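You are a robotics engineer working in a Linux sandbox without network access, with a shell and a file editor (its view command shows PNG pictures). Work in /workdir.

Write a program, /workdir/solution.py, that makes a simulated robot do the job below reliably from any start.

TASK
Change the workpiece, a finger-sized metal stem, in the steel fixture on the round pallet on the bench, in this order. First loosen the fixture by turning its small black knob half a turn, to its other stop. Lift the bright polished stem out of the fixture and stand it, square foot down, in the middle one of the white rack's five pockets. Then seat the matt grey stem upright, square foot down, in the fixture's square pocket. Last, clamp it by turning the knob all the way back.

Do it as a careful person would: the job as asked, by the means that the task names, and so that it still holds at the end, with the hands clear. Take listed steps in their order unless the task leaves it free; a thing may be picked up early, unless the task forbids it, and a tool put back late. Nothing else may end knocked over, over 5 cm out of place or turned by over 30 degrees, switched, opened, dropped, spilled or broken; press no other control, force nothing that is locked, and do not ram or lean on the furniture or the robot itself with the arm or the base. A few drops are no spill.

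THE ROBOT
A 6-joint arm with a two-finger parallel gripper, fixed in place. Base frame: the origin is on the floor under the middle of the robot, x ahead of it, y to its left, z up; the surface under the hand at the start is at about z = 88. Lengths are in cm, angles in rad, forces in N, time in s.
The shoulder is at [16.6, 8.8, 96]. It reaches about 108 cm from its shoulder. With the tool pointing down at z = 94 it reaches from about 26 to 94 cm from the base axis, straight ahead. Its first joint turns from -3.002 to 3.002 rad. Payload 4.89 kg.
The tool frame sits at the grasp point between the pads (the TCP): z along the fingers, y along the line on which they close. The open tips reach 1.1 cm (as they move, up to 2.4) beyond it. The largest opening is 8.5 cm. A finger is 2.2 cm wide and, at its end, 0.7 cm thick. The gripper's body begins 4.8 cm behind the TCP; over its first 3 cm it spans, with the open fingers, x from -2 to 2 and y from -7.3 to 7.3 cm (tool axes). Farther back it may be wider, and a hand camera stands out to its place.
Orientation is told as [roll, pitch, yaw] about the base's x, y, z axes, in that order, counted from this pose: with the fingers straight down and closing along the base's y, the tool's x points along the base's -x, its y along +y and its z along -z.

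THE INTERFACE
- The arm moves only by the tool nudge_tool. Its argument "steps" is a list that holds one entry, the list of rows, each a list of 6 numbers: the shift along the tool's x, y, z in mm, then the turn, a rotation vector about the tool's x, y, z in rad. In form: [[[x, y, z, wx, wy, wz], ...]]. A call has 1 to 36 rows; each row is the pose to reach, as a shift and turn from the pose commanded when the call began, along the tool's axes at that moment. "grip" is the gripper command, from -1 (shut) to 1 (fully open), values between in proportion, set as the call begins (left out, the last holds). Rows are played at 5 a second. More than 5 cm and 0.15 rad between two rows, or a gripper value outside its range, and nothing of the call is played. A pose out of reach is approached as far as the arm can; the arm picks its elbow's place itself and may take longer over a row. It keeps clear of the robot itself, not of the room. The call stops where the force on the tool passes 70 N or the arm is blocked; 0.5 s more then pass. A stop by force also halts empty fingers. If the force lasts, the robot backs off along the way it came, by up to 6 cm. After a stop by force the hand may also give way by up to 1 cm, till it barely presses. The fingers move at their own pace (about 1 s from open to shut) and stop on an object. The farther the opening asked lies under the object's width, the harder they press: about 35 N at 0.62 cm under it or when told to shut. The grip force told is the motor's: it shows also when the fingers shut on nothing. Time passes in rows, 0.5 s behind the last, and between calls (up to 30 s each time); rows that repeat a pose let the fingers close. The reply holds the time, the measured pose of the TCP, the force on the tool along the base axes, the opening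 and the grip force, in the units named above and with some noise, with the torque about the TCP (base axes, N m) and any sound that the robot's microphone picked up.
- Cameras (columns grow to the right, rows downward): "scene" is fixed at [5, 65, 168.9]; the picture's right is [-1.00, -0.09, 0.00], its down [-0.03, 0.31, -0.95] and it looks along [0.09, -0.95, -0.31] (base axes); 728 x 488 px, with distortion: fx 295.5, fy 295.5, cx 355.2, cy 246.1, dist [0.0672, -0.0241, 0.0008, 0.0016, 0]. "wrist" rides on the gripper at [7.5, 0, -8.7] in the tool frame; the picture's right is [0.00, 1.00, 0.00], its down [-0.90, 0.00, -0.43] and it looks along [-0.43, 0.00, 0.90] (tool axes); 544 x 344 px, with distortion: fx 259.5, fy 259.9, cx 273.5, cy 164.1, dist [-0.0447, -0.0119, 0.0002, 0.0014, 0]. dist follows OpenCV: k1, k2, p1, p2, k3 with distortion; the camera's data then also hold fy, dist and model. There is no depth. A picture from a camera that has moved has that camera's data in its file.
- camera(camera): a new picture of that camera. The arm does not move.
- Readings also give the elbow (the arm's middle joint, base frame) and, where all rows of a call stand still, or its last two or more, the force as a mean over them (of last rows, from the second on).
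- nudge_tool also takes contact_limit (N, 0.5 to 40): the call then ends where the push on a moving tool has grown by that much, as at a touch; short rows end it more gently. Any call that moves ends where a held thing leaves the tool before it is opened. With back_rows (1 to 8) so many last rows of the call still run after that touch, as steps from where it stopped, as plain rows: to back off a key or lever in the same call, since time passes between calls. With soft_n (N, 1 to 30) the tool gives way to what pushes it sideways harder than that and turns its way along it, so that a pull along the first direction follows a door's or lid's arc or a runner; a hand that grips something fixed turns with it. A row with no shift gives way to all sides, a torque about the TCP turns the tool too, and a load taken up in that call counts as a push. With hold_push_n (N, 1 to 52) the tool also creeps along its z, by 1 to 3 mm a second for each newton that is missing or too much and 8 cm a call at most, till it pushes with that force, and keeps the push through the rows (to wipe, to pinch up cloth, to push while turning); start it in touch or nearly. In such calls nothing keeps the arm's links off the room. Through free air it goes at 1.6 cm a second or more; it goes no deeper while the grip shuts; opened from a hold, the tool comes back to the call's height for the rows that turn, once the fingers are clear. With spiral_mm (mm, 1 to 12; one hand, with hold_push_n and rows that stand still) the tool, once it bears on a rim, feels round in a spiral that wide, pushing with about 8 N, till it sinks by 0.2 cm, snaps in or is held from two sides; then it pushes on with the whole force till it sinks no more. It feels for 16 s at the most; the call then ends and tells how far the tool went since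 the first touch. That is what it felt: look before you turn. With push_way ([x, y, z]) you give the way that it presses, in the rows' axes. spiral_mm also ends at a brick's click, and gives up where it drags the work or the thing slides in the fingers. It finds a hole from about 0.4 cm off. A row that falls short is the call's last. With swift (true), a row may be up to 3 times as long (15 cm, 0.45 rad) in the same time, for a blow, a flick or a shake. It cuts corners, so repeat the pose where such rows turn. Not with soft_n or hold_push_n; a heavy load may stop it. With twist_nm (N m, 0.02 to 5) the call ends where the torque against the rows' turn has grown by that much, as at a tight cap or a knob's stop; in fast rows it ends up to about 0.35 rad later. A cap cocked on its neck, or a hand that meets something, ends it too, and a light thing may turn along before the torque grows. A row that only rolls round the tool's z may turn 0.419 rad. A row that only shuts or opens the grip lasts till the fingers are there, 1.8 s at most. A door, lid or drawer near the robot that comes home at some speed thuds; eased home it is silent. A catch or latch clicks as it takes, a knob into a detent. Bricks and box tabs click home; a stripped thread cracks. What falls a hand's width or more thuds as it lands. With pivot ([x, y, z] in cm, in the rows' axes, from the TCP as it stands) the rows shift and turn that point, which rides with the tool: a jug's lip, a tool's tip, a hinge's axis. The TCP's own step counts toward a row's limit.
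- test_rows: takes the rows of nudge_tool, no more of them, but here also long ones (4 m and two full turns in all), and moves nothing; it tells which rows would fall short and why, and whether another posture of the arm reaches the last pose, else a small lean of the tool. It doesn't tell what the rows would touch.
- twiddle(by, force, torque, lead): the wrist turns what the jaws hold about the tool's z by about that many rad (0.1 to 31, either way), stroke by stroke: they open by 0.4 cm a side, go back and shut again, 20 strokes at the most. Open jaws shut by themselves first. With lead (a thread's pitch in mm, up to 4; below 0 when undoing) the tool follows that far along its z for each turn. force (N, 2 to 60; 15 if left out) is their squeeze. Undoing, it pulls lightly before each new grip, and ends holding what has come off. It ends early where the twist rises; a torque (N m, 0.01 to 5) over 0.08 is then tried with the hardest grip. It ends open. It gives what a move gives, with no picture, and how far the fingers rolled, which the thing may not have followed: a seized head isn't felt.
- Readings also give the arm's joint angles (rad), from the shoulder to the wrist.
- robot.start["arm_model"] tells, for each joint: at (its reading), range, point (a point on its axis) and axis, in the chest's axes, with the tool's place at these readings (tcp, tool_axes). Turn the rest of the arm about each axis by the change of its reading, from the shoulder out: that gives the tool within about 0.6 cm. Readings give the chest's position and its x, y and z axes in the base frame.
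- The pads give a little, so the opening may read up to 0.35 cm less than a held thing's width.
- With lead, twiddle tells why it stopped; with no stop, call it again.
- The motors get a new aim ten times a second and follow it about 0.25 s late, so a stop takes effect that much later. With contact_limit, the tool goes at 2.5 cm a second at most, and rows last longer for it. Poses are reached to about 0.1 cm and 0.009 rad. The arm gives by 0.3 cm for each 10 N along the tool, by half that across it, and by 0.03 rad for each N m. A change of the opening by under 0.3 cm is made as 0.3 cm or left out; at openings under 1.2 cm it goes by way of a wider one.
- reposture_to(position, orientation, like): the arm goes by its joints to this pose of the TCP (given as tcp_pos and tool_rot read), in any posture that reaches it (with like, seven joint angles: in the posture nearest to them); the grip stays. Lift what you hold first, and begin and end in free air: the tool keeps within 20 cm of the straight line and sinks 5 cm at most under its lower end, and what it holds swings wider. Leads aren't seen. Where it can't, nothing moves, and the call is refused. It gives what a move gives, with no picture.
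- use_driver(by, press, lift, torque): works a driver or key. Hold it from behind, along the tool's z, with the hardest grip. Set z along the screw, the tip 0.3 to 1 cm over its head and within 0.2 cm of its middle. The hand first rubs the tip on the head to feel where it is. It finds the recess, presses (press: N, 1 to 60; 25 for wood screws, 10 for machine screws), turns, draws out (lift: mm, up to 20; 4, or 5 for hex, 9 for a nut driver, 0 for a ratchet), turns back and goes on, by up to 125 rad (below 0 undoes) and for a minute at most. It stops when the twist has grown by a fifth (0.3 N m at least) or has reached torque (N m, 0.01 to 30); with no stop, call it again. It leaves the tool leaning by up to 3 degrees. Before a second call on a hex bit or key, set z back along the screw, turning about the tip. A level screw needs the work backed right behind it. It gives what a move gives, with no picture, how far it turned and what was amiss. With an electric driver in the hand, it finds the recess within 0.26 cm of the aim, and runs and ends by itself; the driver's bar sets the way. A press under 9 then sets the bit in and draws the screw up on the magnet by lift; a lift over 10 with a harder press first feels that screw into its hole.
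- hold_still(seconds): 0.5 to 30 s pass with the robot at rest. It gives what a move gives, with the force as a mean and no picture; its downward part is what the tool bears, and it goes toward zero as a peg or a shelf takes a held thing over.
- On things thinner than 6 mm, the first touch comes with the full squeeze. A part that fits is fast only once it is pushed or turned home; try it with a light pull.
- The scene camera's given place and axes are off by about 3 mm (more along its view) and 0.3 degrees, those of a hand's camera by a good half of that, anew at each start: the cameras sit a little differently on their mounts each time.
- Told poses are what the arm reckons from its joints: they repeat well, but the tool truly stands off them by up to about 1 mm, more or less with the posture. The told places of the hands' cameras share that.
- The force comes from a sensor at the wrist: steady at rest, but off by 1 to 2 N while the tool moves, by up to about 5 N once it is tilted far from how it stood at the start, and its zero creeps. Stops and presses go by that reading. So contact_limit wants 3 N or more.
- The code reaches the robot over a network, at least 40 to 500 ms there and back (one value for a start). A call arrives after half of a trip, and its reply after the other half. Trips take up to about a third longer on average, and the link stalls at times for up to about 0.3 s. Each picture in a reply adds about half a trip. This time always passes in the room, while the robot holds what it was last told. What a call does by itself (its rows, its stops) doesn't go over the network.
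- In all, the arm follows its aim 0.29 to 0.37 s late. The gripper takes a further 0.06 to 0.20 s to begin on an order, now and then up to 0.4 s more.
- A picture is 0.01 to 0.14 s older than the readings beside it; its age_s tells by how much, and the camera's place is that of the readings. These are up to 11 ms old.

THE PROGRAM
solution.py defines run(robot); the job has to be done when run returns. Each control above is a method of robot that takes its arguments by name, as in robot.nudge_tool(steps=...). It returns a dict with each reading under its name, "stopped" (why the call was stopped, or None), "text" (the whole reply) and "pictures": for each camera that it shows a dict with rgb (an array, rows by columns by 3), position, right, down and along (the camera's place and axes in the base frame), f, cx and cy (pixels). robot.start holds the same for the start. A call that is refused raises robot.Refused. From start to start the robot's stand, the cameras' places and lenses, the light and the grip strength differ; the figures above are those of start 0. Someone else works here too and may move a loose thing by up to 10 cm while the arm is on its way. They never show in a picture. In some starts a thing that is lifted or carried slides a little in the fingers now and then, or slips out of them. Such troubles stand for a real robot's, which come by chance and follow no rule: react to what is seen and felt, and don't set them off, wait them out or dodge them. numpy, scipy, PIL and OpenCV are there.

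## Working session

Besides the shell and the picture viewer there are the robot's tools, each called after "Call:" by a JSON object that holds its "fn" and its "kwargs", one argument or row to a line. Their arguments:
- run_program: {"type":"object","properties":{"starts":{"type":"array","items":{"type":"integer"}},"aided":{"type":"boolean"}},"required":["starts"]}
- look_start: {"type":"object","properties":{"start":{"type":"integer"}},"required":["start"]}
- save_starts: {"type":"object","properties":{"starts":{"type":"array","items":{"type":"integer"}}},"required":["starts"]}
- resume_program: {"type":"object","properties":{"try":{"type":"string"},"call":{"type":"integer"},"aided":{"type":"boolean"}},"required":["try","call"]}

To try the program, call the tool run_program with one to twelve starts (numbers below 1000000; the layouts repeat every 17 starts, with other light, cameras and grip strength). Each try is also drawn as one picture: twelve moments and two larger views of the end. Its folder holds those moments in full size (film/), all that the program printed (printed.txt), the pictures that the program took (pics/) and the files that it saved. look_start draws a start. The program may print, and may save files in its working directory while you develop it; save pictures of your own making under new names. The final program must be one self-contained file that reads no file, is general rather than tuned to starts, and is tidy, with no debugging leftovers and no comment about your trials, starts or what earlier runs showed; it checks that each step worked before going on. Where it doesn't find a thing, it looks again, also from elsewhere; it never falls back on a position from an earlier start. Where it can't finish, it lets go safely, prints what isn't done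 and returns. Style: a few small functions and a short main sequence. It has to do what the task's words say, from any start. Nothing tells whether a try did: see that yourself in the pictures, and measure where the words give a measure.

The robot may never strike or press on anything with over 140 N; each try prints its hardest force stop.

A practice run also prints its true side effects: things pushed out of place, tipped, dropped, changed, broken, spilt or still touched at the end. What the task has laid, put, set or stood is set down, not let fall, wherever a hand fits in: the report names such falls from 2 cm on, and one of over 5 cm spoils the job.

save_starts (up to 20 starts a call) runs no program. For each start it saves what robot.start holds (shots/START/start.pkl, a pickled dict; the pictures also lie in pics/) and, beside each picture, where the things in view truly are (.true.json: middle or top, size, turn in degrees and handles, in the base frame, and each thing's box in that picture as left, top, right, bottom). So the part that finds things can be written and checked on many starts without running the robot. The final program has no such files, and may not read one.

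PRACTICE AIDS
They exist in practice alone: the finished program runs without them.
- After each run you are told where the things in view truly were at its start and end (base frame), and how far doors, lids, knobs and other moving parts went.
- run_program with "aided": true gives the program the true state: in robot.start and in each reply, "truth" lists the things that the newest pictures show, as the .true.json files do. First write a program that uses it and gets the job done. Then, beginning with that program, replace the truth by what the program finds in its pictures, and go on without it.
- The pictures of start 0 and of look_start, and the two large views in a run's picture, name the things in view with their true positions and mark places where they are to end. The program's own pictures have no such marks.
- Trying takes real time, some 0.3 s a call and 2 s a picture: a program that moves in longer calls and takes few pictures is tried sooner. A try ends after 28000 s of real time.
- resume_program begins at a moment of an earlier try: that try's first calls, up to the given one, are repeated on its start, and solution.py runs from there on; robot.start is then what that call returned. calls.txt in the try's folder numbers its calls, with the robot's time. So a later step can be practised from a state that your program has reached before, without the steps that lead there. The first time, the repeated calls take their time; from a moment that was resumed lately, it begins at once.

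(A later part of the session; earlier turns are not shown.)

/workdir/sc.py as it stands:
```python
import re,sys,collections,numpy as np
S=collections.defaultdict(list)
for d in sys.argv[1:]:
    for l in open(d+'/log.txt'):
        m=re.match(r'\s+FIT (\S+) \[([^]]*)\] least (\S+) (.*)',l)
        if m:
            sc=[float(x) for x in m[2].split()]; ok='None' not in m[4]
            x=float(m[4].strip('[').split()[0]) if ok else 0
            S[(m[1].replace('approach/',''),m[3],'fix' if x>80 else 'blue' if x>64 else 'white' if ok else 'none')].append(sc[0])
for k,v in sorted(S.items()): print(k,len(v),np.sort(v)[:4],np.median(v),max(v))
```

```bash
cd /workdir && ls && wc core.py debug.py && cat core.py
```

```text
aided1.py
bg.py
core.py
crop.py
debug.py
desc.py
dev.py
fitmodel.py
geo.py
held.py
held2.py
held3.py
held4.py
held5.py
ins.py
ins.sh
lg.sh
lib_motion.py
mont.py
ov.py
pics
rank.py
rel.py
runs
sc.py
shots
solution.py
st.sh
start0
strip.py
t1.py
t10.py
t11.py
t12.py
t13.py
t14.py
t15.py
t2.py
t3.py
t4.py
t5.py
t6.py
t7.py
t8.py
t9.py
tmp
vis.py
  519  3078 23756 core.py
   40   165  1945 debug.py
  559  3243 25701 total
"""Changes the workpiece: loosens the fixture, racks the bright stem, seats the matt stem and clamps it.

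Things are found by fitting their edges to the wrist camera's pictures.
Lengths are in cm, and poses are 4 x 4 matrices in the base frame.
"""
from collections import namedtuple
from contextlib import suppress

import cv2
import numpy as np
from scipy.optimize import differential_evolution
from scipy.spatial.transform import Rotation

X, Y, Z = np.eye(3)
BENCH = 88.0
CLEAR = BENCH + 25  # at this height the hand and a held stem pass over everything on the bench
LOOKOUTS = [(x, y, BENCH + 36) for y in (0, 20, -20) for x in (60, 75, 48)]


class Failed(Exception):
    """A step could not be done."""


# ---------------------------------------------------------------- geometry

def pose(shift=(0, 0, 0), turn=(0, 0, 0)):
    """The pose, or poses, with this shift and rotation vector."""
    shift, turn = np.broadcast_arrays(np.asarray(shift, float), np.asarray(turn, float))
    result = np.zeros(shift.shape[:-1] + (4, 4))
    result[..., :3, :3] = Rotation.from_rotvec(turn.copy()).as_matrix()
    result[..., :3, 3] = shift
    result[..., 3, 3] = 1
    return result


def turn_of(frame):
    return Rotation.from_matrix(frame[..., :3, :3]).as_rotvec()


def placed(frame, points):
    """Points given in a frame, or in each of many frames, in the base frame."""
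    return np.asarray(points) @ frame[..., :3, :3].swapaxes(-1, -2) + frame[..., None, :3, 3]


def distance(a, b):
    return np.linalg.norm(a[:3, 3] - b[:3, 3])


def rectangle(x0, x1, y0, y1, z=0):
    return [(x0, y0, z), (x1, y0, z), (x1, y1, z), (x0, y1, z), (x0, y0, z)]


def ring(centre, u, v, count=12):
    angles = np.linspace(0, 2 * np.pi, count + 1)[:, None]
    return centre + np.cos(angles) * u + np.sin(angles) * v


def outline(*lines, step):
    """Cuts polylines into short pieces, each given by its two ends."""
    pieces = []
    for line in lines:
        for a, b in zip(line[:-1], line[1:]):
            ends = np.linspace(a, b, 1 + max(1, round(np.linalg.norm(np.subtract(a, b)) / step)))
            pieces += zip(ends[:-1], ends[1:])
    return np.array(pieces)


DOWN = pose(turn=np.pi * Y)
FLIP = pose(turn=np.pi * Z)


# ---------------------------------------------------------------- shapes of things

# The fully open finger pads, in the tool's frame.
PADS = outline(*[line for s in (-1, 1) for line in (
    [(0.85, s * y, z) for y, z in ((4.57, 1.07), (4.57, -2.45), (5.1, -2.45), (5.1, 1.07), (4.57, 1.07))],
    [(0.85, s * 4.26, 1.07), (-1.1, s * 4.26, 1.07), (-1.1, s * 4.26, -2.0)])], step=0.15)

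# A holder's frame lies in the mouth of its middle pocket; its other pockets are along y.
Holder = namedtuple("Holder", "name edges height depth pockets colour least_fit")
RACK_POCKETS = (0, -5, 5, -10, 10)
RACK_EDGES = np.concatenate([
    outline(rectangle(-3.25, 3.25, -13, 13), step=0.8),
    outline(*[rectangle(-1.05, 1.05, y - 0.85, y + 0.85) for y in RACK_POCKETS], step=0.35)])
KNOB = np.array([-8.62, 0, 0.38])
FIXTURE_EDGES = np.concatenate([
    outline(*[ring((x, y, -3.67), 0.72 * X, 0.72 * Y) for x in (-10.45, 1.18) for y in (-3.22, 3.57)],
            *[ring((-4.5, y, 2.1), 0.25 * X, 0.25 * Y, 8) for y in (-1.02, 1.07)],
            ring(KNOB, 1.34 * Y, 1.34 * Z, 20), rectangle(-0.37, 1.29, 0.93, 1.47),
            rectangle(-2.5, 3.3, -1.87, 2.2)[:4], rectangle(-2.5, 0.97, -0.82, 0.8)[:4], step=0.3),
    outline([(-3.65, -1.8, 1.98), (-3.65, 1.8, 1.98)], [(-7.02, -1.8, 1.9), (-7.02, 1.8, 1.9)],
            [(-9.2, -1.89, -1.13), (-7.3, -1.89, -1.13)], [(-9.2, 2.58, -2.64), (-3, 2.58, -2.64)],
            [(-9.74, -1.8, -0.88), (-9.74, 1.8, -0.88)], rectangle(1, -12.06, -4.22, 4.58, -3.7)[:4], step=0.6)])
FIXTURE = Holder("fixture", FIXTURE_EDGES, 14.2, 1.2, (0,), lambda r, b: r >= 0, 0.25)
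WHITE_RACK = Holder("white rack", RACK_EDGES, 2.4, 1.6, RACK_POCKETS, lambda r, b: b < 1.25 * r, 0.45)
BLUE_RACK = Holder("blue rack", RACK_EDGES, 2.4, 1.6, RACK_POCKETS, lambda r, b: b > 1.35 * r + 10, 0.4)

# A stem's frame lies in the underside of its foot, which is two boxes. Shaft sections: x, y, z and half sizes.
FOOT = np.array([[(-0.85, -0.66, 0), (0.85, 0.66, 0.45)], [(-0.42, -0.67, 0.45), (0.42, 0.43, 1.2)]])
SHAFT = np.array([(-0.03, -0.27, 1.9, 0.44, 0.32), (-0.19, -0.31, 2.7, 0.62, 0.5), (-0.35, -0.26, 3.7, 0.79, 0.62),
                  (-0.29, -0.17, 4.7, 0.89, 0.68), (-0.14, -0.11, 5.7, 0.83, 0.7), (0.12, -0.04, 6.7, 0.71, 0.69),
                  (0.3, 0, 7.72, 0.64, 0.65)])
ROUNDED = np.sign(ring(0, X, Y, 28)) * np.abs(ring(0, X, Y, 28)) ** 0.74
SECTIONS = SHAFT[:, None, :3] + ROUNDED * np.pad(SHAFT[:, None, 3:], ((0, 0), (0, 0), (0, 1)))
STEM_TOP = outline(SECTIONS[-1], step=0.08)


def box_lines(corners, eye):
    """The edges of a box that face the eye."""
    facing = np.array([eye < corners[0], eye > corners[1]])
    for b, c in ((0, 1), (1, 2), (2, 0)):
        for i, j in np.ndindex(2, 2):
            if facing[i, b] or facing[j, c]:
                line = corners.copy()
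                line[:, [b, c]] = corners[i, b], corners[j, c]
                yield line


def stem_edges(view, stem, sections=len(SHAFT)):
    """A stem's foot, top face and the sides of its lowest sections, as the camera sees them."""
    eye = (np.linalg.inv(stem) @ view.camera)[:3, 3]
    across = np.einsum("hkd,hd->hk", SECTIONS, np.cross(Z, SHAFT[:, :3] - eye))
    sides = [SECTIONS[np.arange(sections), pick(across[:sections], 1)] for pick in (np.argmin, np.argmax)]
    return np.concatenate([outline(*box_lines(FOOT[0], eye), *box_lines(FOOT[1], eye), *sides, step=0.16), STEM_TOP])


# ---------------------------------------------------------------- seeing

def edge_map(rgb):
    """Edge strength relative to the surroundings (0 to 1), as a vector at twice the edge normal's angle."""
    gx, gy = (cv2.Sobel(rgb, cv2.CV_32F, *order) for order in ((1, 0), (0, 1)))
    vector = np.dstack([(gx * gx - gy * gy).sum(2), (2 * gx * gy).sum(2)])
    power = np.linalg.norm(vector, axis=2)
    peak = cv2.GaussianBlur(cv2.dilate(power, np.ones((7, 7))), (0, 0), 1.5)
    return vector / (peak + 6 * np.median(power) + 1)[..., None]


class View:
    """A picture with its camera, and its edges at twice the picture's size."""

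    def __init__(self, picture, mount):
        self.rgb = cv2.GaussianBlur(picture["rgb"].astype(np.float32), (0, 0), 0.6)
        self.edges = edge_map(cv2.resize(self.rgb, None, fx=2, fy=2, interpolation=cv2.INTER_CUBIC))
        self.lens = np.float32([picture["f"], picture["fy"], picture["cx"], picture["cy"], *picture["dist"][:4]])
        told = np.transpose([picture[key] for key in ("right", "down", "along", "position")])
        self.camera = np.vstack([told, (0, 0, 0, 1)]) @ mount

    def pixels(self, frame, points):
        fx, fy, cx, cy, k1, k2, p1, p2 = self.lens
        local = placed(np.linalg.inv(self.camera) @ frame, points).astype(np.float32)
        x, y = (np.clip(local[..., i] / np.maximum(local[..., 2], 1), -1.3, 1.3) for i in (0, 1))
        r2 = x * x + y * y
        scale = 1 + r2 * (k1 + r2 * k2) + 2 * (p1 * y + p2 * x)
        return np.atleast_2d(fx * (x * scale + p2 * r2) + cx, fy * (y * scale + p1 * r2) + cy)

    def colours(self, frame, points):
        return cv2.remap(self.rgb, *self.pixels(frame, points), cv2.INTER_LINEAR)

    def support(self, frames, model, edges=None):
        """How well the model lies on the edges (0 to 1), for each of the frames."""
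        (u0, v0), (u1, v1) = (self.pixels(frames, model[:, end]) for end in (0, 1))
        found = cv2.remap(self.edges if edges is None else edges, u0 + u1 + 0.5, v0 + v1 + 0.5, cv2.INTER_LINEAR)
        du, dv = u1 - u0, v1 - v0
        along = (found[..., 0] * (dv * dv - du * du) - found[..., 1] * 2 * du * dv) / (du * du + dv * dv + 1e-6)
        return np.maximum(along, 0).mean(1)

    def level_grid(self, height):
        """Points at this height, evenly spread over the picture."""
        fx, fy, cx, cy = self.lens[:4]
        v, u = np.mgrid[:self.rgb.shape[0]:4, :self.rgb.shape[1]:4].reshape(2, -1)
        rays = np.c_[(u - cx) / fx, (v - cy) / fy, np.ones(len(u))] @ self.camera[:3, :3].T
        rays = rays[rays[:, 2] < -0.3]
        return self.camera[:3, 3] + rays * (height - self.camera[2, 3]) / rays[:, 2:]


def fit(view, model, guess, spread, edges=None, effort=30, seed=0):
    """The model's best support and its pose there, within the spread (shifts, then turns) of the guess."""
    free = np.diag(spread)[np.nonzero(spread)]
    middle = model.mean((0, 1))

    def frames(steps):
        change = steps.T @ free
        return guess @ pose(middle + change[..., :3], change[..., 3:]) @ pose(-middle)

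    best = differential_evolution(
        lambda steps: 0.005 * (steps ** 2).sum(0) - view.support(frames(steps), model, edges), [(-1, 1)] * len(free),
        strategy="randtobest1bin", popsize=effort, maxiter=150, tol=0.002, recombination=0.9, seed=seed, polish=False,
        vectorized=True, updating="deferred")
    return -best.fun, frames(best.x)


def best_of(fits, least):
    """The pose of the best of these fits, or None if that is too poor."""
    score, frame = max(fits, key=lambda found: found[0], default=(0, None))
    return frame if score > least else None


def likely_places(view, holder):
    """Up to five rough poses in the picture at which the holder's colour and edges match."""
    spots = view.level_grid(BENCH + holder.height)
    patches = [(x, y, 0) for x in (-2, 0, 2) for y in (-2.5, 2.5)]
    red, _, blue = np.median(view.colours(pose(spots), patches), 1).T
    spots = spots[holder.colour(red, blue)]
    if len(spots):
        blurred = cv2.GaussianBlur(view.edges, (0, 0), 3.5)
        frames = np.array([pose(spots, turn * Z) for turn in np.linspace(-0.5, 0.5, 21)])
        scores = np.array([view.support(row, holder.edges[::3], blurred) for row in frames])
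        frames = frames.reshape(-1, 4, 4)[np.argsort(-scores.ravel())[:2000]]
        frames = frames[np.argsort(-view.support(frames, holder.edges, blurred))]
        for _ in range(5):
            yield from frames[:1]
            frames = frames[np.linalg.norm(frames[:, :3, 3] - frames[:1, :3, 3], axis=1) > 1.2]


def search(view, holder, *expected):
    """The holder's pose, where it is expected or anywhere else in the picture, or None."""
    return best_of([fit(view, holder.edges, guess, (0.9, 0.9, 0.9, 0, 0, 0.08))
                    for guess in (*expected, *likely_places(view, holder))], holder.least_fit)


def standing_stem(view, holder, frame, pockets):
    """The pose of a stem that stands on the floor of one of these pockets, or None."""
    guesses = [frame @ pose((0, y, -holder.depth)) @ flip for y in pockets for flip in (pose(), FLIP)]
    return best_of([fit(view, stem_edges(view, guess), guess, (0.25, 0.25, 0.1, 0, 0, 0.1), effort=15)
                    for guess in guesses], 0.23)


def mark_angle(view, fixture):
    """The angle of the knob's white mark, anticlockwise from straight down."""
    face = np.mgrid[-1.1:1.11:0.04, -1.1:1.11:0.04].reshape(2, -1).T
    face = face[np.hypot(*face.T) < 1.1]
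    grey = view.colours(fixture @ pose(KNOB), np.insert(face, 0, -0.47, axis=1))[0].min(1)
    weight = np.maximum(grey - (np.median(grey) + grey.max()) / 2, 1e-6)
    along = np.linalg.eigh(np.cov(face.T, aweights=weight))[1][:, 1]
    return np.arctan2(*-along * np.sign(weight @ face @ along))


# ---------------------------------------------------------------- moving

class Hand:
    """The gripper with its camera."""

    def __init__(self, robot):
        self.robot, self.reply = robot, robot.start
        self.aim = self.tool  # the pose last commanded
        self.mount = pose()  # how the camera really sits, relative to its told place
        self.taken = self.held = None  # a stem's pose in the tool's frame: when it was gripped, and now

    @property
    def tool(self):
        return pose(self.reply["tcp_pos"], Rotation.from_euler("xyz", self.reply["tool_rot"]).as_rotvec()) @ DOWN

    @property
    def stem(self):
        return self.tool @ self.held

    def look(self):
        return View(self.robot.camera(camera="wrist")["pictures"]["wrist"], self.mount)

    def play(self, poses, width=None, **limits):
        """Goes through the poses; tells whether nothing stopped it."""
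        steps = np.linalg.inv(self.aim) @ poses
        rows = np.c_[10 * steps[:, :3, 3], turn_of(steps)]
        grip = {} if width is None else {"grip": width / 4.25 - 1}
        self.reply = self.robot.nudge_tool(steps=[rows.tolist()], **grip, **limits)
        self.aim = self.tool if self.reply["stopped"] else poses[-1]
        if self.held is not None and self.reply["gripper_width"] < 0.7:
            self.held = None
            raise Failed("the stem slipped out of the fingers")
        return not self.reply["stopped"]

    def grip(self, width):
        self.play([self.aim] * 3, width)
        return self.reply["gripper_width"]

    def let_go(self):
        self.held = None
        self.grip(3.5)

    def move(self, goal, step=3.0, **options):
        start = self.aim = self.tool
        shift, turn = goal[:3, 3] - start[:3, 3], turn_of(goal @ np.linalg.inv(start))
        count = min(34, int(max(np.linalg.norm(shift) / step, np.linalg.norm(turn) / 0.12)) + 1)
        share = np.minimum(np.arange(1, count + 2) / count, 1)[:, None]
        return self.play(pose(start[:3, 3] + share * shift, share * turn) @ pose(-start[:3, 3]) @ start, **options)

    def bring(self, stem, step=0.5):
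        """Moves the held stem to this pose, unless it touches something."""
        return self.move(stem @ np.linalg.inv(self.held), step, contact_limit=3.5)

    def rise(self):
        if self.tool[2, 3] < CLEAR - 0.5:
            self.move(pose((CLEAR - self.tool[2, 3]) * Z) @ self.tool, 2)

    def travel(self, goal, width=None):
        """Goes up, across and carefully down to the goal."""
        self.rise()
        self.move(pose(max(CLEAR - goal[2, 3], 0) * Z) @ goal, width=width)
        if goal[2, 3] < CLEAR and not self.move(goal, 1, contact_limit=6):
            raise Failed("something is in the hand's way")


def calibrate(hand):
    """Corrects the camera's told place by where it sees the open fingers."""
    views = []
    for place in LOOKOUTS[:2]:
        hand.travel(pose(place) @ DOWN, width=8.5)
        views.append(hand.look())
    view, edges = views[-1], np.mean([view.edges for view in views], 0)
    seen = best_of([fit(view, PADS, hand.tool, (0.6, 0.6, 1, 0, 0, 0.01), edges, effort=50)], 0.4)
    if seen is not None:
        hand.mount = np.linalg.inv(view.camera) @ hand.tool @ np.linalg.inv(seen) @ view.camera


def survey(hand, holder):
    """Looks over the bench from one place after another until it sees the holder."""
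    for place in sorted(LOOKOUTS, key=lambda place: distance(pose(place), hand.tool)):
        hand.travel(pose(place) @ DOWN)
        frame = search(hand.look(), holder)
        if frame is not None:
            return frame
    raise Failed(f"the {holder.name} is nowhere to be seen")


def approach(hand, holder, frame, station, width=None):
    """Takes the tool to a station, given in the holder's frame, and follows the holder if it has been moved."""
    for _ in range(4):
        hand.travel(frame @ station, width)
        view = hand.look()
        found = search(view, holder, frame)
        if found is not None and distance(found, frame) < 1:
            return view, found
        frame = survey(hand, holder) if found is None else found
    raise Failed(f"the {holder.name} is not where it was seen")


# ---------------------------------------------------------------- the knob

def read_knob(hand, fixture):
    view, fixture = approach(hand, FIXTURE, fixture, pose(KNOB + (-3, 0, 4.5), -0.7 * Y) @ DOWN, width=8.5)
    return fixture, mark_angle(view, fixture)


def stroke_knob(hand, fixture, angle):
    """Turns the knob anticlockwise by the angle, in strokes from above; the last is light and slips at the stop."""
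    def swung(turns):
        return fixture @ pose(KNOB, np.multiply.outer(turns, -X)) @ pose(1.9 * Z) @ DOWN

    strokes = int(abs(angle) / 0.7) + 1
    arc = np.r_[np.linspace(-0.5, 0.5, 11), 0.5] * angle / strokes
    hand.travel(swung(0), width=3.5)
    hand.play(swung(np.minimum(arc[5:] / arc[-1], 1) * arc[0]))
    for left in reversed(range(strokes)):
        if not 2.3 < hand.grip(2.1 if left else 2.4) < 3:
            raise Failed("the fingers missed the knob")
        if hand.reply["grasp_force"] < 12:
            hand.grip(2.0)
        turned = hand.play(swung(arc), twist_nm=0.6)
        hand.grip(3.5)
        if not (turned and left):
            break
        hand.play(swung(-arc))
    hand.move(swung(0))


def turn_knob(hand, fixture, goal, way):
    """Turns the knob, the given way round, until its mark is at the goal."""
    for rounds_left in reversed(range(6)):
        fixture, angle = read_knob(hand, fixture)
        left = (way * (goal - angle) + np.pi / 2) % (2 * np.pi) - np.pi / 2
        if left < 0.04:
            return fixture
        if rounds_left:
            stroke_knob(hand, fixture, way * (left + 0.15))
    raise Failed(f"the knob is {np.degrees(left):.0f} degrees short of its stop")


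# ---------------------------------------------------------------- the stems

def facing(stem):
    """The half turn, or none, that makes a stem's x point away from the robot."""
    return FLIP if stem[0, 0] < 0 else pose()


def grip_pose(stem):
    """The tool's pose with the pads flat on the shaft's slanted sides, leaning so that the camera sees the foot."""
    return stem @ pose((-0.1, -0.5, 0), -0.065 * X) @ pose(5.8 * Z) @ facing(stem) @ pose(turn=-0.26 * Y) @ DOWN


def find_stem(hand, holder, frame, pockets):
    """Looks from above, and if need be from either side, for a stem that stands in one of these pockets."""
    for y in (*pockets, 2, -2):
        station = pose((0, y, 11.8 - holder.depth), -0.26 * Y) @ DOWN
        view, frame = approach(hand, holder, frame, station, width=3.5)
        stem = standing_stem(view, holder, frame, [pocket for pocket in pockets if abs(pocket - y) < 3])
        if stem is not None:
            return frame, stem
    raise Failed(f"no stem is seen standing in the {holder.name}")


def pick(hand, holder, frame):
    """Lifts the stem out of the holder."""
    for _ in range(3):
        frame, stem = find_stem(hand, holder, frame, holder.pockets)
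        hand.move(pose(3 * Z) @ grip_pose(stem), 1, contact_limit=4)
        if hand.move(grip_pose(stem), 0.5, contact_limit=4) and 1.0 < hand.grip(0) < 1.7:
            hand.taken = hand.held = np.linalg.inv(hand.tool) @ stem
            if hand.move(pose(3 * Z) @ hand.tool, 0.4, contact_limit=10):
                return
        hand.let_go()
    raise Failed(f"no stem could be taken from the {holder.name}")


def measure_held(hand, frame):
    """Finds how the stem sits in the fingers, from pictures with different backgrounds."""
    views = []
    for x, y in ((-2.5, 2.5), (-1.7, -2.5), (-0.9, 0)):
        hand.bring(frame @ pose((x, y, 4.5)) @ facing(hand.stem), 1)
        views.append(hand.look())
    view, edges = views[-1], np.mean([view.edges for view in views], 0)
    guess = hand.stem @ pose(-0.7 * Z)
    model, spread = stem_edges(view, guess, 3), (1.3, 0.35, 1.8, 0.08, 0.3, 0.25)
    stem = best_of([fit(view, model, guess, spread, edges, 40, seed) for seed in range(8)], 0.25)
    if stem is not None:
        hand.held = np.linalg.inv(hand.tool) @ stem
    return stem is not None


def slide(hand, view):
    """How far the stem's top has moved since it was measured in the fingers."""
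    score, stem = fit(view, STEM_TOP, hand.stem, (0, 0.2, 1.5, 0, 0, 0))
    return distance(stem, hand.stem) if score > 0.2 else np.inf


def insert(hand, holder, frame):
    """Lowers the measured stem into the middle pocket; tells whether it stands on the floor."""
    for offset in ((0, 0), (0.05, 0), (0.05, -0.08), (0.05, 0.08), (0.15, 0), (-0.1, 0)):
        hand.bring(frame @ pose((*offset, 1.0)) @ facing(hand.stem))
        view = hand.look()
        frame = best_of([fit(view, holder.edges, frame, (0.6, 0.6, 0.3, 0, 0, 0.05))], holder.least_fit)
        if frame is None or slide(hand, view) > 0.1:
            return False
        mouth = frame @ pose((*offset, 0)) @ facing(hand.stem)
        hand.bring(mouth @ pose(0.5 * Z), 0.2)
        if distance(hand.stem, mouth @ pose(0.5 * Z)) > 0.3:
            return False
        hand.bring(mouth @ pose(-(holder.depth + 0.5) * Z), 0.1)
        view = hand.look()
        height, slid = hand.stem[2, 3] - frame[2, 3], slide(hand, view)
        if slid < 0.3 and abs(height + holder.depth) < 0.35:
            return True
        if slid < 0.1 and abs(height) < 0.5:
            # The foot rests on the rim, which tells how far along its line of sight it really is.
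            sight = hand.stem[:3, 3] - view.camera[:3, 3]
            hand.held = np.linalg.inv(hand.tool) @ pose(-height * sight / sight[2]) @ hand.stem
        hand.move(pose((1.2 - min(height, 0)) * Z) @ hand.tool, 0.4)
        if slid > 0.1:
            break
    return False


def seat(hand, holder, frame):
    """Stands the held stem in the holder's middle pocket and lets go."""
    for _ in range(5):
        hand.held = hand.taken
        _, frame = approach(hand, holder, frame, pose(6 * Z) @ facing(hand.stem) @ np.linalg.inv(hand.held))
        if measure_held(hand, frame) and insert(hand, holder, frame):
            hand.let_go()
            return find_stem(hand, holder, frame, [0])[0]
    raise Failed(f"the stem does not go into the {holder.name}")


def transfer(hand, source, source_frame, target, target_frame):
    """Takes the stem from one holder to the other. It is put back for a fresh grip, or looked for if it has slipped."""
    for _ in range(3):
        try:
            pick(hand, source, source_frame)
            return seat(hand, target, target_frame)
        except Failed as trouble:
            print(f"Setback: {trouble}.")
        if hand.held is not None:
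            seat(hand, source, source_frame)
        else:
            with suppress(Failed):
                return find_stem(hand, target, target_frame, [0])[0]
    raise Failed(f"the stem could not be brought from the {source.name} to the {target.name}")


def set_aside(hand, rack):
    """Stands the held stem on the rack's top, between two pockets, and lets go."""
    spot = rack @ pose(7.5 * Y) @ facing(hand.stem)
    hand.rise()
    for height, step in ((17, 3), (3, 1), (-3, 0.2)):
        hand.bring(spot @ pose(height * Z), step)
    hand.let_go()


def run(robot):
    hand = Hand(robot)
    to_do = ["loosen the fixture", "stand the bright stem in the white rack", "seat the matt stem", "clamp the fixture"]
    try:
        calibrate(hand)
        fixture, clamped = read_knob(hand, survey(hand, FIXTURE))
        fixture = turn_knob(hand, fixture, clamped + np.pi, way=1)
        to_do.pop(0)
        white = survey(hand, WHITE_RACK)
        white = transfer(hand, FIXTURE, fixture, WHITE_RACK, white)
        to_do.pop(0)
        fixture = transfer(hand, BLUE_RACK, survey(hand, BLUE_RACK), FIXTURE, fixture)
        to_do.pop(0)
        fixture = turn_knob(hand, fixture, clamped, way=-1)
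        find_stem(hand, FIXTURE, fixture, [0])
        print("Done: the workpiece is changed.")
    except (Failed, robot.Refused) as trouble:
        print(f"Stopped, since {trouble}. Not done: {'; '.join(to_do)}.")
        if hand.held is not None:
            with suppress(Failed, robot.Refused):
                set_aside(hand, white)
    hand.rise()
```

```bash
cd /workdir && cat debug.py; cat lg.sh st.sh; ls runs 2>/dev/null | tail
```

```text
# ======== development logging ========
import pickle as _pk, sys as _sys
np.set_printoptions(precision=2, suppress=True, linewidth=200)
def _log(*a):
    with open("log.txt", "a") as f: print(*a, file=f)
def _vec(T): return None if T is None else np.r_[T[:3, 3], np.degrees(turn_of(T @ facing(T)))]
def _who():
    f=_sys._getframe(2); n=[]
    while f and f.f_code.co_name!="run":
        if f.f_code.co_name[0] not in "_<": n.append(f.f_code.co_name)
        f=f.f_back
    return "/".join(n[::-1])
_n=[0]; _calls=[0]
_play=Hand.play
def _p(self, poses, width=None, **k):
    _calls[0]+=1
    try: return _play(self, poses, width, **k)
    finally:
        l=self.reply
        _log("c",_calls[0],"t",l["t"],_who(),len(poses),width,k,"->",l["tcp_pos"],l["tool_rot"],"err",self.tool[:3,3]-poses[-1][:3,3],"F",l["wrist_force"],"M",l["moment"],"w",l["gripper_width"],l["grasp_force"],l["stopped"] or "", *[x for x in l["text"].split("\n") if "sound" in x.lower() or "hear" in x.lower()])
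Hand.play=_p
def _l(self):
    _calls[0]+=1
    r=self.robot.camera(camera="wrist"); _n[0]+=1
    _pk.dump({**self.reply, **r, "mount": self.mount, "held": self.held, "who": _who()}, open(f"v{_n[0]:02d}.pkl", "wb"))
    _log("LOOK",_n[0],"c",_calls[0],_who(),*[f"| {t['name']} {t['centre']} {t.get('yaw','')} {t.get('tilt','')} {t.get('now','')}" for t in r.get("truth",[]) if t["name"] in ("bright stem","matt stem","fixture knob")])
    return View(r["pictures"]["wrist"], self.mount)
Hand.look=_l
_best=best_of
def best_of(fits, least):
    r=_best(fits, least); _log("  FIT",_who(),np.sort([f[0] for f in fits])[::-1][:3],"least",least,_vec(r),"" if r is None else "flip%d"%(r[0,0]<0)); return r
_slide=slide
def slide(hand, view):
    r=_slide(hand, view)
    _log("  STILL",r<0.1,round(r,2),"foot",_vec(hand.stem)); return r
_mark=mark_angle
def mark_angle(view, fixture):
    r=_mark(view, fixture); _log("  MARK",round(np.degrees(r),1)); return r
#!/bin/bash
sed -e 's/approach\///g; s/travel\///g; s/\/move//; s/None {}//; s/None //; s/contact_limit/cl/; s/fixture knob \[[^]]*\]/knob/' $1/log.txt
for d in "$@"; do echo $d $(grep MARK $d/log.txt | awk '{print $2}') '| knobF' $(grep "stroke_knob" $d/log.txt | sed 's/.*F \[\([^]]*\)\].*/\1/' | tr -d , | awk '{f=sqrt($1*$1+$2*$2+$3*$3); if(f>m)m=f} END{printf "%.1f",m}') 'grip' $(grep "stroke_knob.*twist" $d/log.txt | head -1| sed 's/.* w [0-9.]* \([0-9.]*\).*/\1/') '| stand' $(grep "FIT.*standing" $d/log.txt | sed 's/.*stem \[\([0-9.]*\).*/\1/') '| held' $(grep "FIT.*measure_held" $d/log.txt | sed 's/.*held \[\([0-9.]*\).*/\1/') '| descents' $(grep -c STILL $d/log.txt); done
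016_start104
016_start105
016_start106
016_start107
016_start108
016_start109
016_start110
016_start111
016_start112
017_start101
```

```bash
cd /workdir && sed -i 's/for guess in guesses\], 0.23)/for guess in guesses], 0.26)/' core.py && python -c "import core" && cat core.py debug.py > solution.py && awk '{ if (length($0)>120) print FILENAME": "FNR": "length($0) }' core.py
```

```text
(no output)
```

Call:
{"fn": "run_program", "kwargs": {
  "starts": [107,106,102,25,28,113]
}}

```text
start 107: the program ran to its end; ended at 317 s after 139 calls; force stops 0; side effects: none; picture: runs/018_start107/film.png
truly, at the start (base frame, cm): fixture knob middle [80.7, 6.6, 102.6], turned to -0.0 degrees (shut 0.0, open 180.0); bright stem middle [89.2, 6.7, 104.9], turned 90.0 degrees; finished rack third pocket top [58.5, 5.0, 88.8], turned -90.0 degrees; matt stem middle [68.4, 4.9, 92.6], turned -90.0 degrees; fixture pocket top [89.0, 6.6, 101.0], turned 90.0 degrees
truly, at the end (base frame, cm): fixture knob middle [80.7, 6.6, 102.6], turned to -0.0 degrees (shut 0.0, open 180.0); bright stem middle [58.6, 5.1, 92.6], turned 91.0 degrees; finished rack third pocket top [58.5, 5.0, 88.8], turned -90.0 degrees; matt stem middle [89.0, 6.5, 104.9], turned -90.0 degrees; fixture pocket top [89.0, 6.6, 101.0], turned 90.0 degrees; fixture jaw middle [87.2, 6.6, 101.7], slid to 0.01 (shut 0.0, open 0.5); fixture pallet middle [85.0, 7.0, 96.6], turned 90.0 degrees; steel parts dish middle [93.0, -12.5, 90.1], turned -90.0 degrees; raw rack middle [68.5, 5.0, 89.2], turned -90.0 degrees; oil pad tin middle [83.0, -21.5, 89.1], turned -90.0 degrees; gauge pin middle [62.0, 23.0, 91.8], turned -90.0 degrees; oil dauber middle [95.0, -24.2, 91.4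], turned -90.0 degrees; finished rack middle [58.5, 5.0, 89.2], turned -90.0 degrees; gauge pin middle [62.0, 27.0, 91.8], turned -90.0 degrees; digital scale middle [65.3, -18.0, 88.9], turned -90.0 degrees; gauge pin middle [62.0, 31.0, 91.8], turned -90.0 degrees
truly, parts that move: fixture knob turns from 0 (shut) to 180 (open) degrees: -0 at the start, -0 to 180 on the way, -0 at the end; fixture jaw slides from 0 (shut) to 5 (open) mm: 0.1 at the start, 0.1 to 5.2 on the way, 0.1 at the end; digital scale tare button slides from 0 (shut) to 2 (open) mm: -0 at the start, -0 to -0 on the way, -0 at the end; start button slides from 0 (shut) to 4 (open) mm: -0 at the start, -0 to -0 on the way, -0 at the end; chuck switch turns from 0 (shut) to 90 (open) degrees: 0 at the start, 0 to 0 on the way, 0 at the end
Done: the workpiece is changed.

start 106: the program ran to its end; ended at 302 s after 145 calls; force stops 0; side effects: none; picture: runs/018_start106/film.png
truly, at the start (base frame, cm): fixture knob middle [80.7, 1.6, 102.6], turned to -0.0 degrees (shut 0.0, open 180.0); bright stem middle [89.2, 1.7, 104.9], turned 90.0 degrees; finished rack third pocket top [58.5, 0.0, 88.8], turned -90.0 degrees; matt stem middle [68.4, -0.1, 92.6], turned -90.0 degrees; fixture pocket top [89.0, 1.6, 101.0], turned 90.0 degrees; gauge pin middle [62.0, 18.0, 91.8], turned -90.0 degrees; finished rack middle [58.5, 0.0, 89.2], turned -90.0 degrees; gauge pin middle [62.0, 22.0, 91.8], turned -90.0 degrees; gauge pin middle [62.0, 26.0, 91.8], turned -90.0 degrees; pin holder middle [62.0, 24.0, 89.4], turned -90.0 degrees; raw rack middle [68.5, 0.0, 89.2], turned -90.0 degrees; gauge pin middle [62.0, 30.0, 91.8], turned -90.0 degrees
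truly, at the end (base frame, cm): fixture knob middle [80.7, 1.6, 102.6], turned to -0.0 degrees (shut 0.0, open 180.0); bright stem middle [58.7, 0.2, 92.6], turned 91.0 degrees; finished rack third pocket top [58.5, 0.0, 88.8], turned -90.0 degrees; matt stem middle [89.0, 1.5, 104.9], turned -90.0 degrees; fixture pocket top [89.0, 1.6, 101.0], turned 90.0 degrees; fixture jaw middle [87.2, 1.6, 101.7], slid to 0.01 (shut 0.0, open 0.5); fixture pallet middle [85.0, 2.0, 96.6], turned 90.0 degrees; steel parts dish middle [93.0, -17.5, 90.1], turned -90.0 degrees; raw rack middle [68.5, 0.0, 89.2], turned -90.0 degrees; oil pad tin middle [83.0, -26.5, 89.1], turned -90.0 degrees; gauge pin middle [62.0, 18.0, 91.8], turned -90.0 degrees; oil dauber middle [95.0, -29.2, 91.4], turned -90.0 degrees; finished rack middle [58.5, 0.0, 89.2], turned -90.0 degrees; gauge pin middle [62.0, 22.0, 91.8], turned -90.0 degrees; digital scale middle [65.3, -23.0, 88.9], turned -90.0 degrees; gauge pin middle [62.0, 26.0, 91.8], turned -90.0 degrees
truly, parts that move: fixture knob turns from 0 (shut) to 180 (open) degrees: -0 at the start, -0 to 180 on the way, -0 at the end; digital scale tare button slides from 0 (shut) to 2 (open) mm: -0 at the start, -0 to -0 on the way, -0 at the end; fixture jaw slides from 0 (shut) to 5 (open) mm: 0.1 at the start, 0.1 to 5.2 on the way, 0.1 at the end; right bench drawer slides from 0 (shut) to 360 (open) mm: 0 at the start, 0 to 0 on the way, 0 at the end; chuck switch turns from 0 (shut) to 90 (open) degrees: 0 at the start, 0 to 0 on the way, 0 at the end
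Done: the workpiece is changed.

start 102: the program ran to its end; ended at 318 s after 140 calls; force stops 0; side effects: none; picture: runs/018_start102/film.png
truly, at the start (base frame, cm): fixture knob middle [80.7, 11.6, 102.6], turned to -0.0 degrees (shut 0.0, open 180.0); bright stem middle [89.2, 11.7, 104.9], turned 90.0 degrees; finished rack third pocket top [58.5, 10.0, 88.8], turned -90.0 degrees; matt stem middle [68.4, 9.9, 92.6], turned -90.0 degrees; fixture pocket top [89.0, 11.6, 101.0], turned 90.0 degrees
truly, at the end (base frame, cm): fixture knob middle [80.7, 11.6, 102.6], turned to 0.0 degrees (shut 0.0, open 180.0); bright stem middle [58.7, 10.0, 92.6], turned 91.0 degrees; finished rack third pocket top [58.5, 10.0, 88.8], turned -90.0 degrees; matt stem middle [89.0, 11.5, 104.9], turned -90.0 degrees; fixture pocket top [89.0, 11.6, 101.0], turned 90.0 degrees; fixture jaw middle [87.2, 11.6, 101.7], slid to 0.01 (shut 0.0, open 0.5); fixture pallet middle [85.0, 12.0, 96.6], turned 90.0 degrees; steel parts dish middle [93.0, -7.5, 90.1], turned -90.0 degrees; raw rack middle [68.5, 10.0, 89.2], turned -90.0 degrees; oil pad tin middle [83.0, -16.5, 89.1], turned -90.0 degrees; gauge pin middle [62.0, 28.0, 91.8], turned -90.0 degrees; oil dauber middle [95.0, -19.2, 91.4], turned -90.0 degrees; finished rack middle [58.5, 10.0, 89.2], turned -90.0 degrees; gauge pin middle [62.0, 32.0, 91.8], turned -90.0 degrees; digital scale middle [65.3, -13.0, 88.9], turned -90.0 degrees; gauge pin middle [62.0, 36.0, 91.8], turned -90.0 degrees
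truly, parts that move: fixture knob turns from 0 (shut) to 180 (open) degrees: -0 at the start, -0 to 180 on the way, 0 at the end; digital scale tare button slides from 0 (shut) to 2 (open) mm: -0 at the start, -0 to -0 on the way, -0 at the end; start button slides from 0 (shut) to 4 (open) mm: -0 at the start, -0 to -0 on the way, -0 at the end; fixture jaw slides from 0 (shut) to 5 (open) mm: 0.1 at the start, 0.1 to 5.2 on the way, 0.1 at the end; chuck switch turns from 0 (shut) to 90 (open) degrees: 0 at the start, 0 to 0 on the way, 0 at the end; right bench drawer slides from 0 (shut) to 360 (open) mm: 0 at the start, 0 to 0 on the way, 0 at the end
Done: the workpiece is changed.

start 25: the program ran to its end; ended at 319 s after 141 calls; force stops 0; side effects: none; picture: runs/018_start25/film.png
truly, at the start (base frame, cm): fixture knob middle [80.7, 6.6, 102.6], turned to -0.0 degrees (shut 0.0, open 180.0); bright stem middle [89.2, 6.7, 104.9], turned 90.0 degrees; finished rack third pocket top [58.5, 5.0, 88.8], turned -90.0 degrees; matt stem middle [68.4, 4.9, 92.6], turned -90.0 degrees; fixture pocket top [89.0, 6.6, 101.0], turned 90.0 degrees
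truly, at the end (base frame, cm): fixture knob middle [80.7, 6.6, 102.6], turned to 0.0 degrees (shut 0.0, open 180.0); bright stem middle [58.6, 5.1, 92.6], turned 93.0 degrees; finished rack third pocket top [58.5, 5.0, 88.8], turned -90.0 degrees; matt stem middle [89.0, 6.5, 104.9], turned -90.0 degrees; fixture pocket top [89.0, 6.6, 101.0], turned 90.0 degrees; fixture jaw middle [87.2, 6.6, 101.7], slid to 0.01 (shut 0.0, open 0.5); fixture pallet middle [85.0, 7.0, 96.6], turned 90.0 degrees; steel parts dish middle [93.0, -12.5, 90.1], turned -90.0 degrees; raw rack middle [68.5, 5.0, 89.2], turned -90.0 degrees; oil pad tin middle [83.0, -21.5, 89.1], turned -90.0 degrees; gauge pin middle [62.0, 23.0, 91.8], turned -90.0 degrees; oil dauber middle [95.0, -24.2, 91.4], turned -90.0 degrees; finished rack middle [58.5, 5.0, 89.2], turned -90.0 degrees; gauge pin middle [62.0, 27.0, 91.8], turned -90.0 degrees; digital scale middle [65.3, -18.0, 88.9], turned -90.0 degrees; pin holder middle [62.0, 29.0, 89.4], turned -90.0 degrees
truly, parts that move: fixture knob turns from 0 (shut) to 180 (open) degrees: -0 at the start, -0 to 180 on the way, 0 at the end; digital scale tare button slides from 0 (shut) to 2 (open) mm: -0 at the start, -0 to -0 on the way, -0 at the end; fixture jaw slides from 0 (shut) to 5 (open) mm: 0.1 at the start, 0.1 to 5.2 on the way, 0.1 at the end; start button slides from 0 (shut) to 4 (open) mm: -0 at the start, -0 to -0 on the way, -0 at the end; right bench drawer slides from 0 (shut) to 360 (open) mm: 0 at the start, 0 to 0 on the way, 0 at the end; chuck switch turns from 0 (shut) to 90 (open) degrees: 0 at the start, 0 to 0 on the way, 0 at the end
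Done: the workpiece is changed.

start 28: the program ran to its end; ended at 314 s after 140 calls; force stops 0; side effects: none; picture: runs/018_start28/film.png
truly, at the start (base frame, cm): fixture knob middle [80.7, 6.6, 102.6], turned to -0.0 degrees (shut 0.0, open 180.0); bright stem middle [89.2, 6.7, 104.9], turned 90.0 degrees; finished rack third pocket top [58.5, 5.0, 88.8], turned -90.0 degrees; matt stem middle [68.4, 4.9, 92.6], turned -90.0 degrees; fixture pocket top [89.0, 6.6, 101.0], turned 90.0 degrees
truly, at the end (base frame, cm): fixture knob middle [80.7, 6.6, 102.6], turned to -0.0 degrees (shut 0.0, open 180.0); bright stem middle [58.5, 5.0, 92.6], turned 91.0 degrees; finished rack third pocket top [58.5, 5.0, 88.8], turned -90.0 degrees; matt stem middle [89.0, 6.5, 104.9], turned -90.0 degrees; fixture pocket top [89.0, 6.6, 101.0], turned 90.0 degrees; fixture jaw middle [87.2, 6.6, 101.7], slid to 0.01 (shut 0.0, open 0.5); fixture pallet middle [85.0, 7.0, 96.6], turned 90.0 degrees; steel parts dish middle [93.0, -12.5, 90.1], turned -90.0 degrees; raw rack middle [68.5, 5.0, 89.2], turned -90.0 degrees; oil pad tin middle [83.0, -21.5, 89.1], turned -90.0 degrees; gauge pin middle [62.0, 23.0, 91.8], turned -90.0 degrees; oil dauber middle [95.0, -24.2, 91.4], turned -90.0 degrees; finished rack middle [58.5, 5.0, 89.2], turned -90.0 degrees; gauge pin middle [62.0, 27.0, 91.8], turned -90.0 degrees; digital scale middle [65.3, -18.0, 88.9], turned -90.0 degrees; gauge pin middle [62.0, 31.0, 91.8], turned -90.0 degrees
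truly, parts that move: fixture knob turns from 0 (shut) to 180 (open) degrees: -0 at the start, -0 to 180 on the way, -0 at the end; digital scale tare button slides from 0 (shut) to 2 (open) mm: -0 at the start, -0 to -0 on the way, -0 at the end; fixture jaw slides from 0 (shut) to 5 (open) mm: 0.1 at the start, 0.1 to 5.2 on the way, 0.1 at the end; start button slides from 0 (shut) to 4 (open) mm: -0 at the start, -0 to -0 on the way, -0 at the end; right bench drawer slides from 0 (shut) to 360 (open) mm: 0 at the start, 0 to 0 on the way, 0 at the end; chuck switch turns from 0 (shut) to 90 (open) degrees: 0 at the start, 0 to 0 on the way, 0 at the end
Done: the workpiece is changed.

start 113: the program ran to its end; ended at 319 s after 141 calls; force stops 0; side effects: none; picture: runs/018_start113/film.png
truly, at the start (base frame, cm): fixture knob middle [80.7, 6.6, 102.6], turned to -0.0 degrees (shut 0.0, open 180.0); bright stem middle [89.2, 6.7, 104.9], turned 90.0 degrees; finished rack third pocket top [58.5, 5.0, 88.8], turned -90.0 degrees; matt stem middle [68.4, 4.9, 92.6], turned -90.0 degrees; fixture pocket top [89.0, 6.6, 101.0], turned 90.0 degrees
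truly, at the end (base frame, cm): fixture knob middle [80.7, 6.6, 102.6], turned to 0.0 degrees (shut 0.0, open 180.0); bright stem middle [58.5, 4.9, 92.6], turned 91.0 degrees; finished rack third pocket top [58.5, 5.0, 88.8], turned -90.0 degrees; matt stem middle [89.0, 6.4, 104.9], turned -90.0 degrees; fixture pocket top [89.0, 6.6, 101.0], turned 90.0 degrees; fixture jaw middle [87.2, 6.6, 101.7], slid to 0.01 (shut 0.0, open 0.5); fixture pallet middle [85.0, 7.0, 96.6], turned 90.0 degrees; steel parts dish middle [93.0, -12.5, 90.1], turned -90.0 degrees; raw rack middle [68.5, 5.0, 89.2], turned -90.0 degrees; oil pad tin middle [83.0, -21.5, 89.1], turned -90.0 degrees; gauge pin middle [62.0, 23.0, 91.8], turned -90.0 degrees; oil dauber middle [95.0, -24.2, 91.4], turned -90.0 degrees; finished rack middle [58.5, 5.0, 89.2], turned -90.0 degrees; gauge pin middle [62.0, 27.0, 91.8], turned -90.0 degrees; digital scale middle [65.3, -18.0, 88.9], turned -90.0 degrees; pin holder middle [62.0, 29.0, 89.4], turned -90.0 degrees
truly, parts that move: fixture knob turns from 0 (shut) to 180 (open) degrees: -0 at the start, -0 to 180 on the way, 0 at the end; digital scale tare button slides from 0 (shut) to 2 (open) mm: -0 at the start, -0 to -0 on the way, -0 at the end; fixture jaw slides from 0 (shut) to 5 (open) mm: 0.1 at the start, 0.1 to 5.2 on the way, 0.1 at the end; start button slides from 0 (shut) to 4 (open) mm: -0 at the start, -0 to -0 on the way, -0 at the end; right bench drawer slides from 0 (shut) to 360 (open) mm: 0 at the start, 0 to 0 on the way, 0 at the end; chuck switch turns from 0 (shut) to 90 (open) degrees: 0 at the start, 0 to 0 on the way, 0 at the end
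Done: the workpiece is changed.
```

```bash
cd /workdir && bash st.sh runs/018_*; python sc.py runs/018_*
```

```text
runs/018_start102 0.1 0.3 -179.7 -179.9 -0.1 | knobF 4.1 grip 26.2 | stand 0.3 0.41 0.44 0.37 0.34 | held 0.44 0.34 | descents 4
runs/018_start106 -0.3 0.2 179.7 179.5 -0.7 | knobF 4.2 grip 14.8 | stand 0.33 0.36 0.42 0.36 0.35 | held 0.4 0.35 | descents 6
runs/018_start107 -0.3 0.3 180.0 179.4 -0.2 | knobF 6.0 grip 27.2 | stand 0.38 0.42 0.46 0.38 0.38 | held 0.42 0.38 | descents 4
runs/018_start113 -0.2 0.1 -179.9 -180.0 0.3 | knobF 4.4 grip 19.7 | stand 0.34 0.37 0.46 0.36 0.37 | held 0.44 0.4 | descents 4
runs/018_start25 -0.5 0.1 -179.7 179.9 -0.1 | knobF 5.7 grip 26.2 | stand 0.31 0.42 0.45 0.39 0.39 | held 0.41 0.39 | descents 4
runs/018_start28 -0.1 0.3 -180.0 -179.7 -0.3 | knobF 5.5 grip 28.5 | stand 0.3 0.39 0.46 0.39 0.39 | held 0.43 0.39 | descents 4
('calibrate', '0.4', 'blue') 6 [0.66 0.66 0.66 0.66] 0.66 0.69
('find_stem/search', '0.25', 'fix') 6 [0.4  0.41 0.43 0.44] 0.435 0.45
('find_stem/standing_stem', '0.26', 'fix') 6 [0.34 0.35 0.37 0.38] 0.375 0.39
('read_knob/search', '0.25', 'fix') 6 [0.36 0.36 0.37 0.38] 0.375 0.4
('survey/search', '0.25', 'fix') 6 [0.41 0.47 0.48 0.48] 0.48 0.52
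('survey/search', '0.4', 'blue') 6 [0.67 0.68 0.68 0.69] 0.685 0.72
('survey/search', '0.45', 'none') 11 [0.24 0.26 0.26 0.26] 0.26 0.3
('survey/search', '0.45', 'white') 6 [0.82 0.82 0.82 0.83] 0.825 0.85
('transfer/pick/find_stem/search', '0.25', 'fix') 6 [0.4  0.41 0.44 0.44] 0.44 0.45
('transfer/pick/find_stem/search', '0.4', 'blue') 6 [0.78 0.78 0.79 0.8 ] 0.795 0.82
('transfer/pick/find_stem/standing_stem', '0.26', 'blue') 6 [0.42 0.44 0.45 0.46] 0.455 0.46
('transfer/pick/find_stem/standing_stem', '0.26', 'fix') 6 [0.3  0.3  0.31 0.33] 0.32 0.38
('transfer/seat/find_stem/search', '0.25', 'fix') 6 [0.39 0.4  0.43 0.43] 0.43 0.45
('transfer/seat/find_stem/search', '0.45', 'white') 6 [0.84 0.84 0.85 0.85] 0.85 0.87
('transfer/seat/find_stem/standing_stem', '0.26', 'fix') 6 [0.36 0.36 0.37 0.38] 0.375 0.39
('transfer/seat/find_stem/standing_stem', '0.26', 'white') 6 [0.36 0.37 0.39 0.41] 0.4 0.42
('transfer/seat/insert', '0.25', 'fix') 7 [0.38 0.39 0.39 0.41] 0.41 0.46
('transfer/seat/insert', '0.45', 'white') 6 [0.78 0.79 0.81 0.81] 0.81 0.83
('transfer/seat/measure_held', '0.25', 'fix') 6 [0.34 0.35 0.38 0.39] 0.385 0.4
('transfer/seat/measure_held', '0.25', 'white') 6 [0.4  0.41 0.42 0.43] 0.425 0.44
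('transfer/seat/search', '0.25', 'fix') 6 [0.38 0.39 0.4  0.41] 0.405 0.42
('transfer/seat/search', '0.45', 'white') 6 [0.86 0.86 0.88 0.88] 0.88 0.88
('turn_knob/read_knob/search', '0.25', 'fix') 24 [0.36 0.36 0.37 0.37] 0.39 0.43
```

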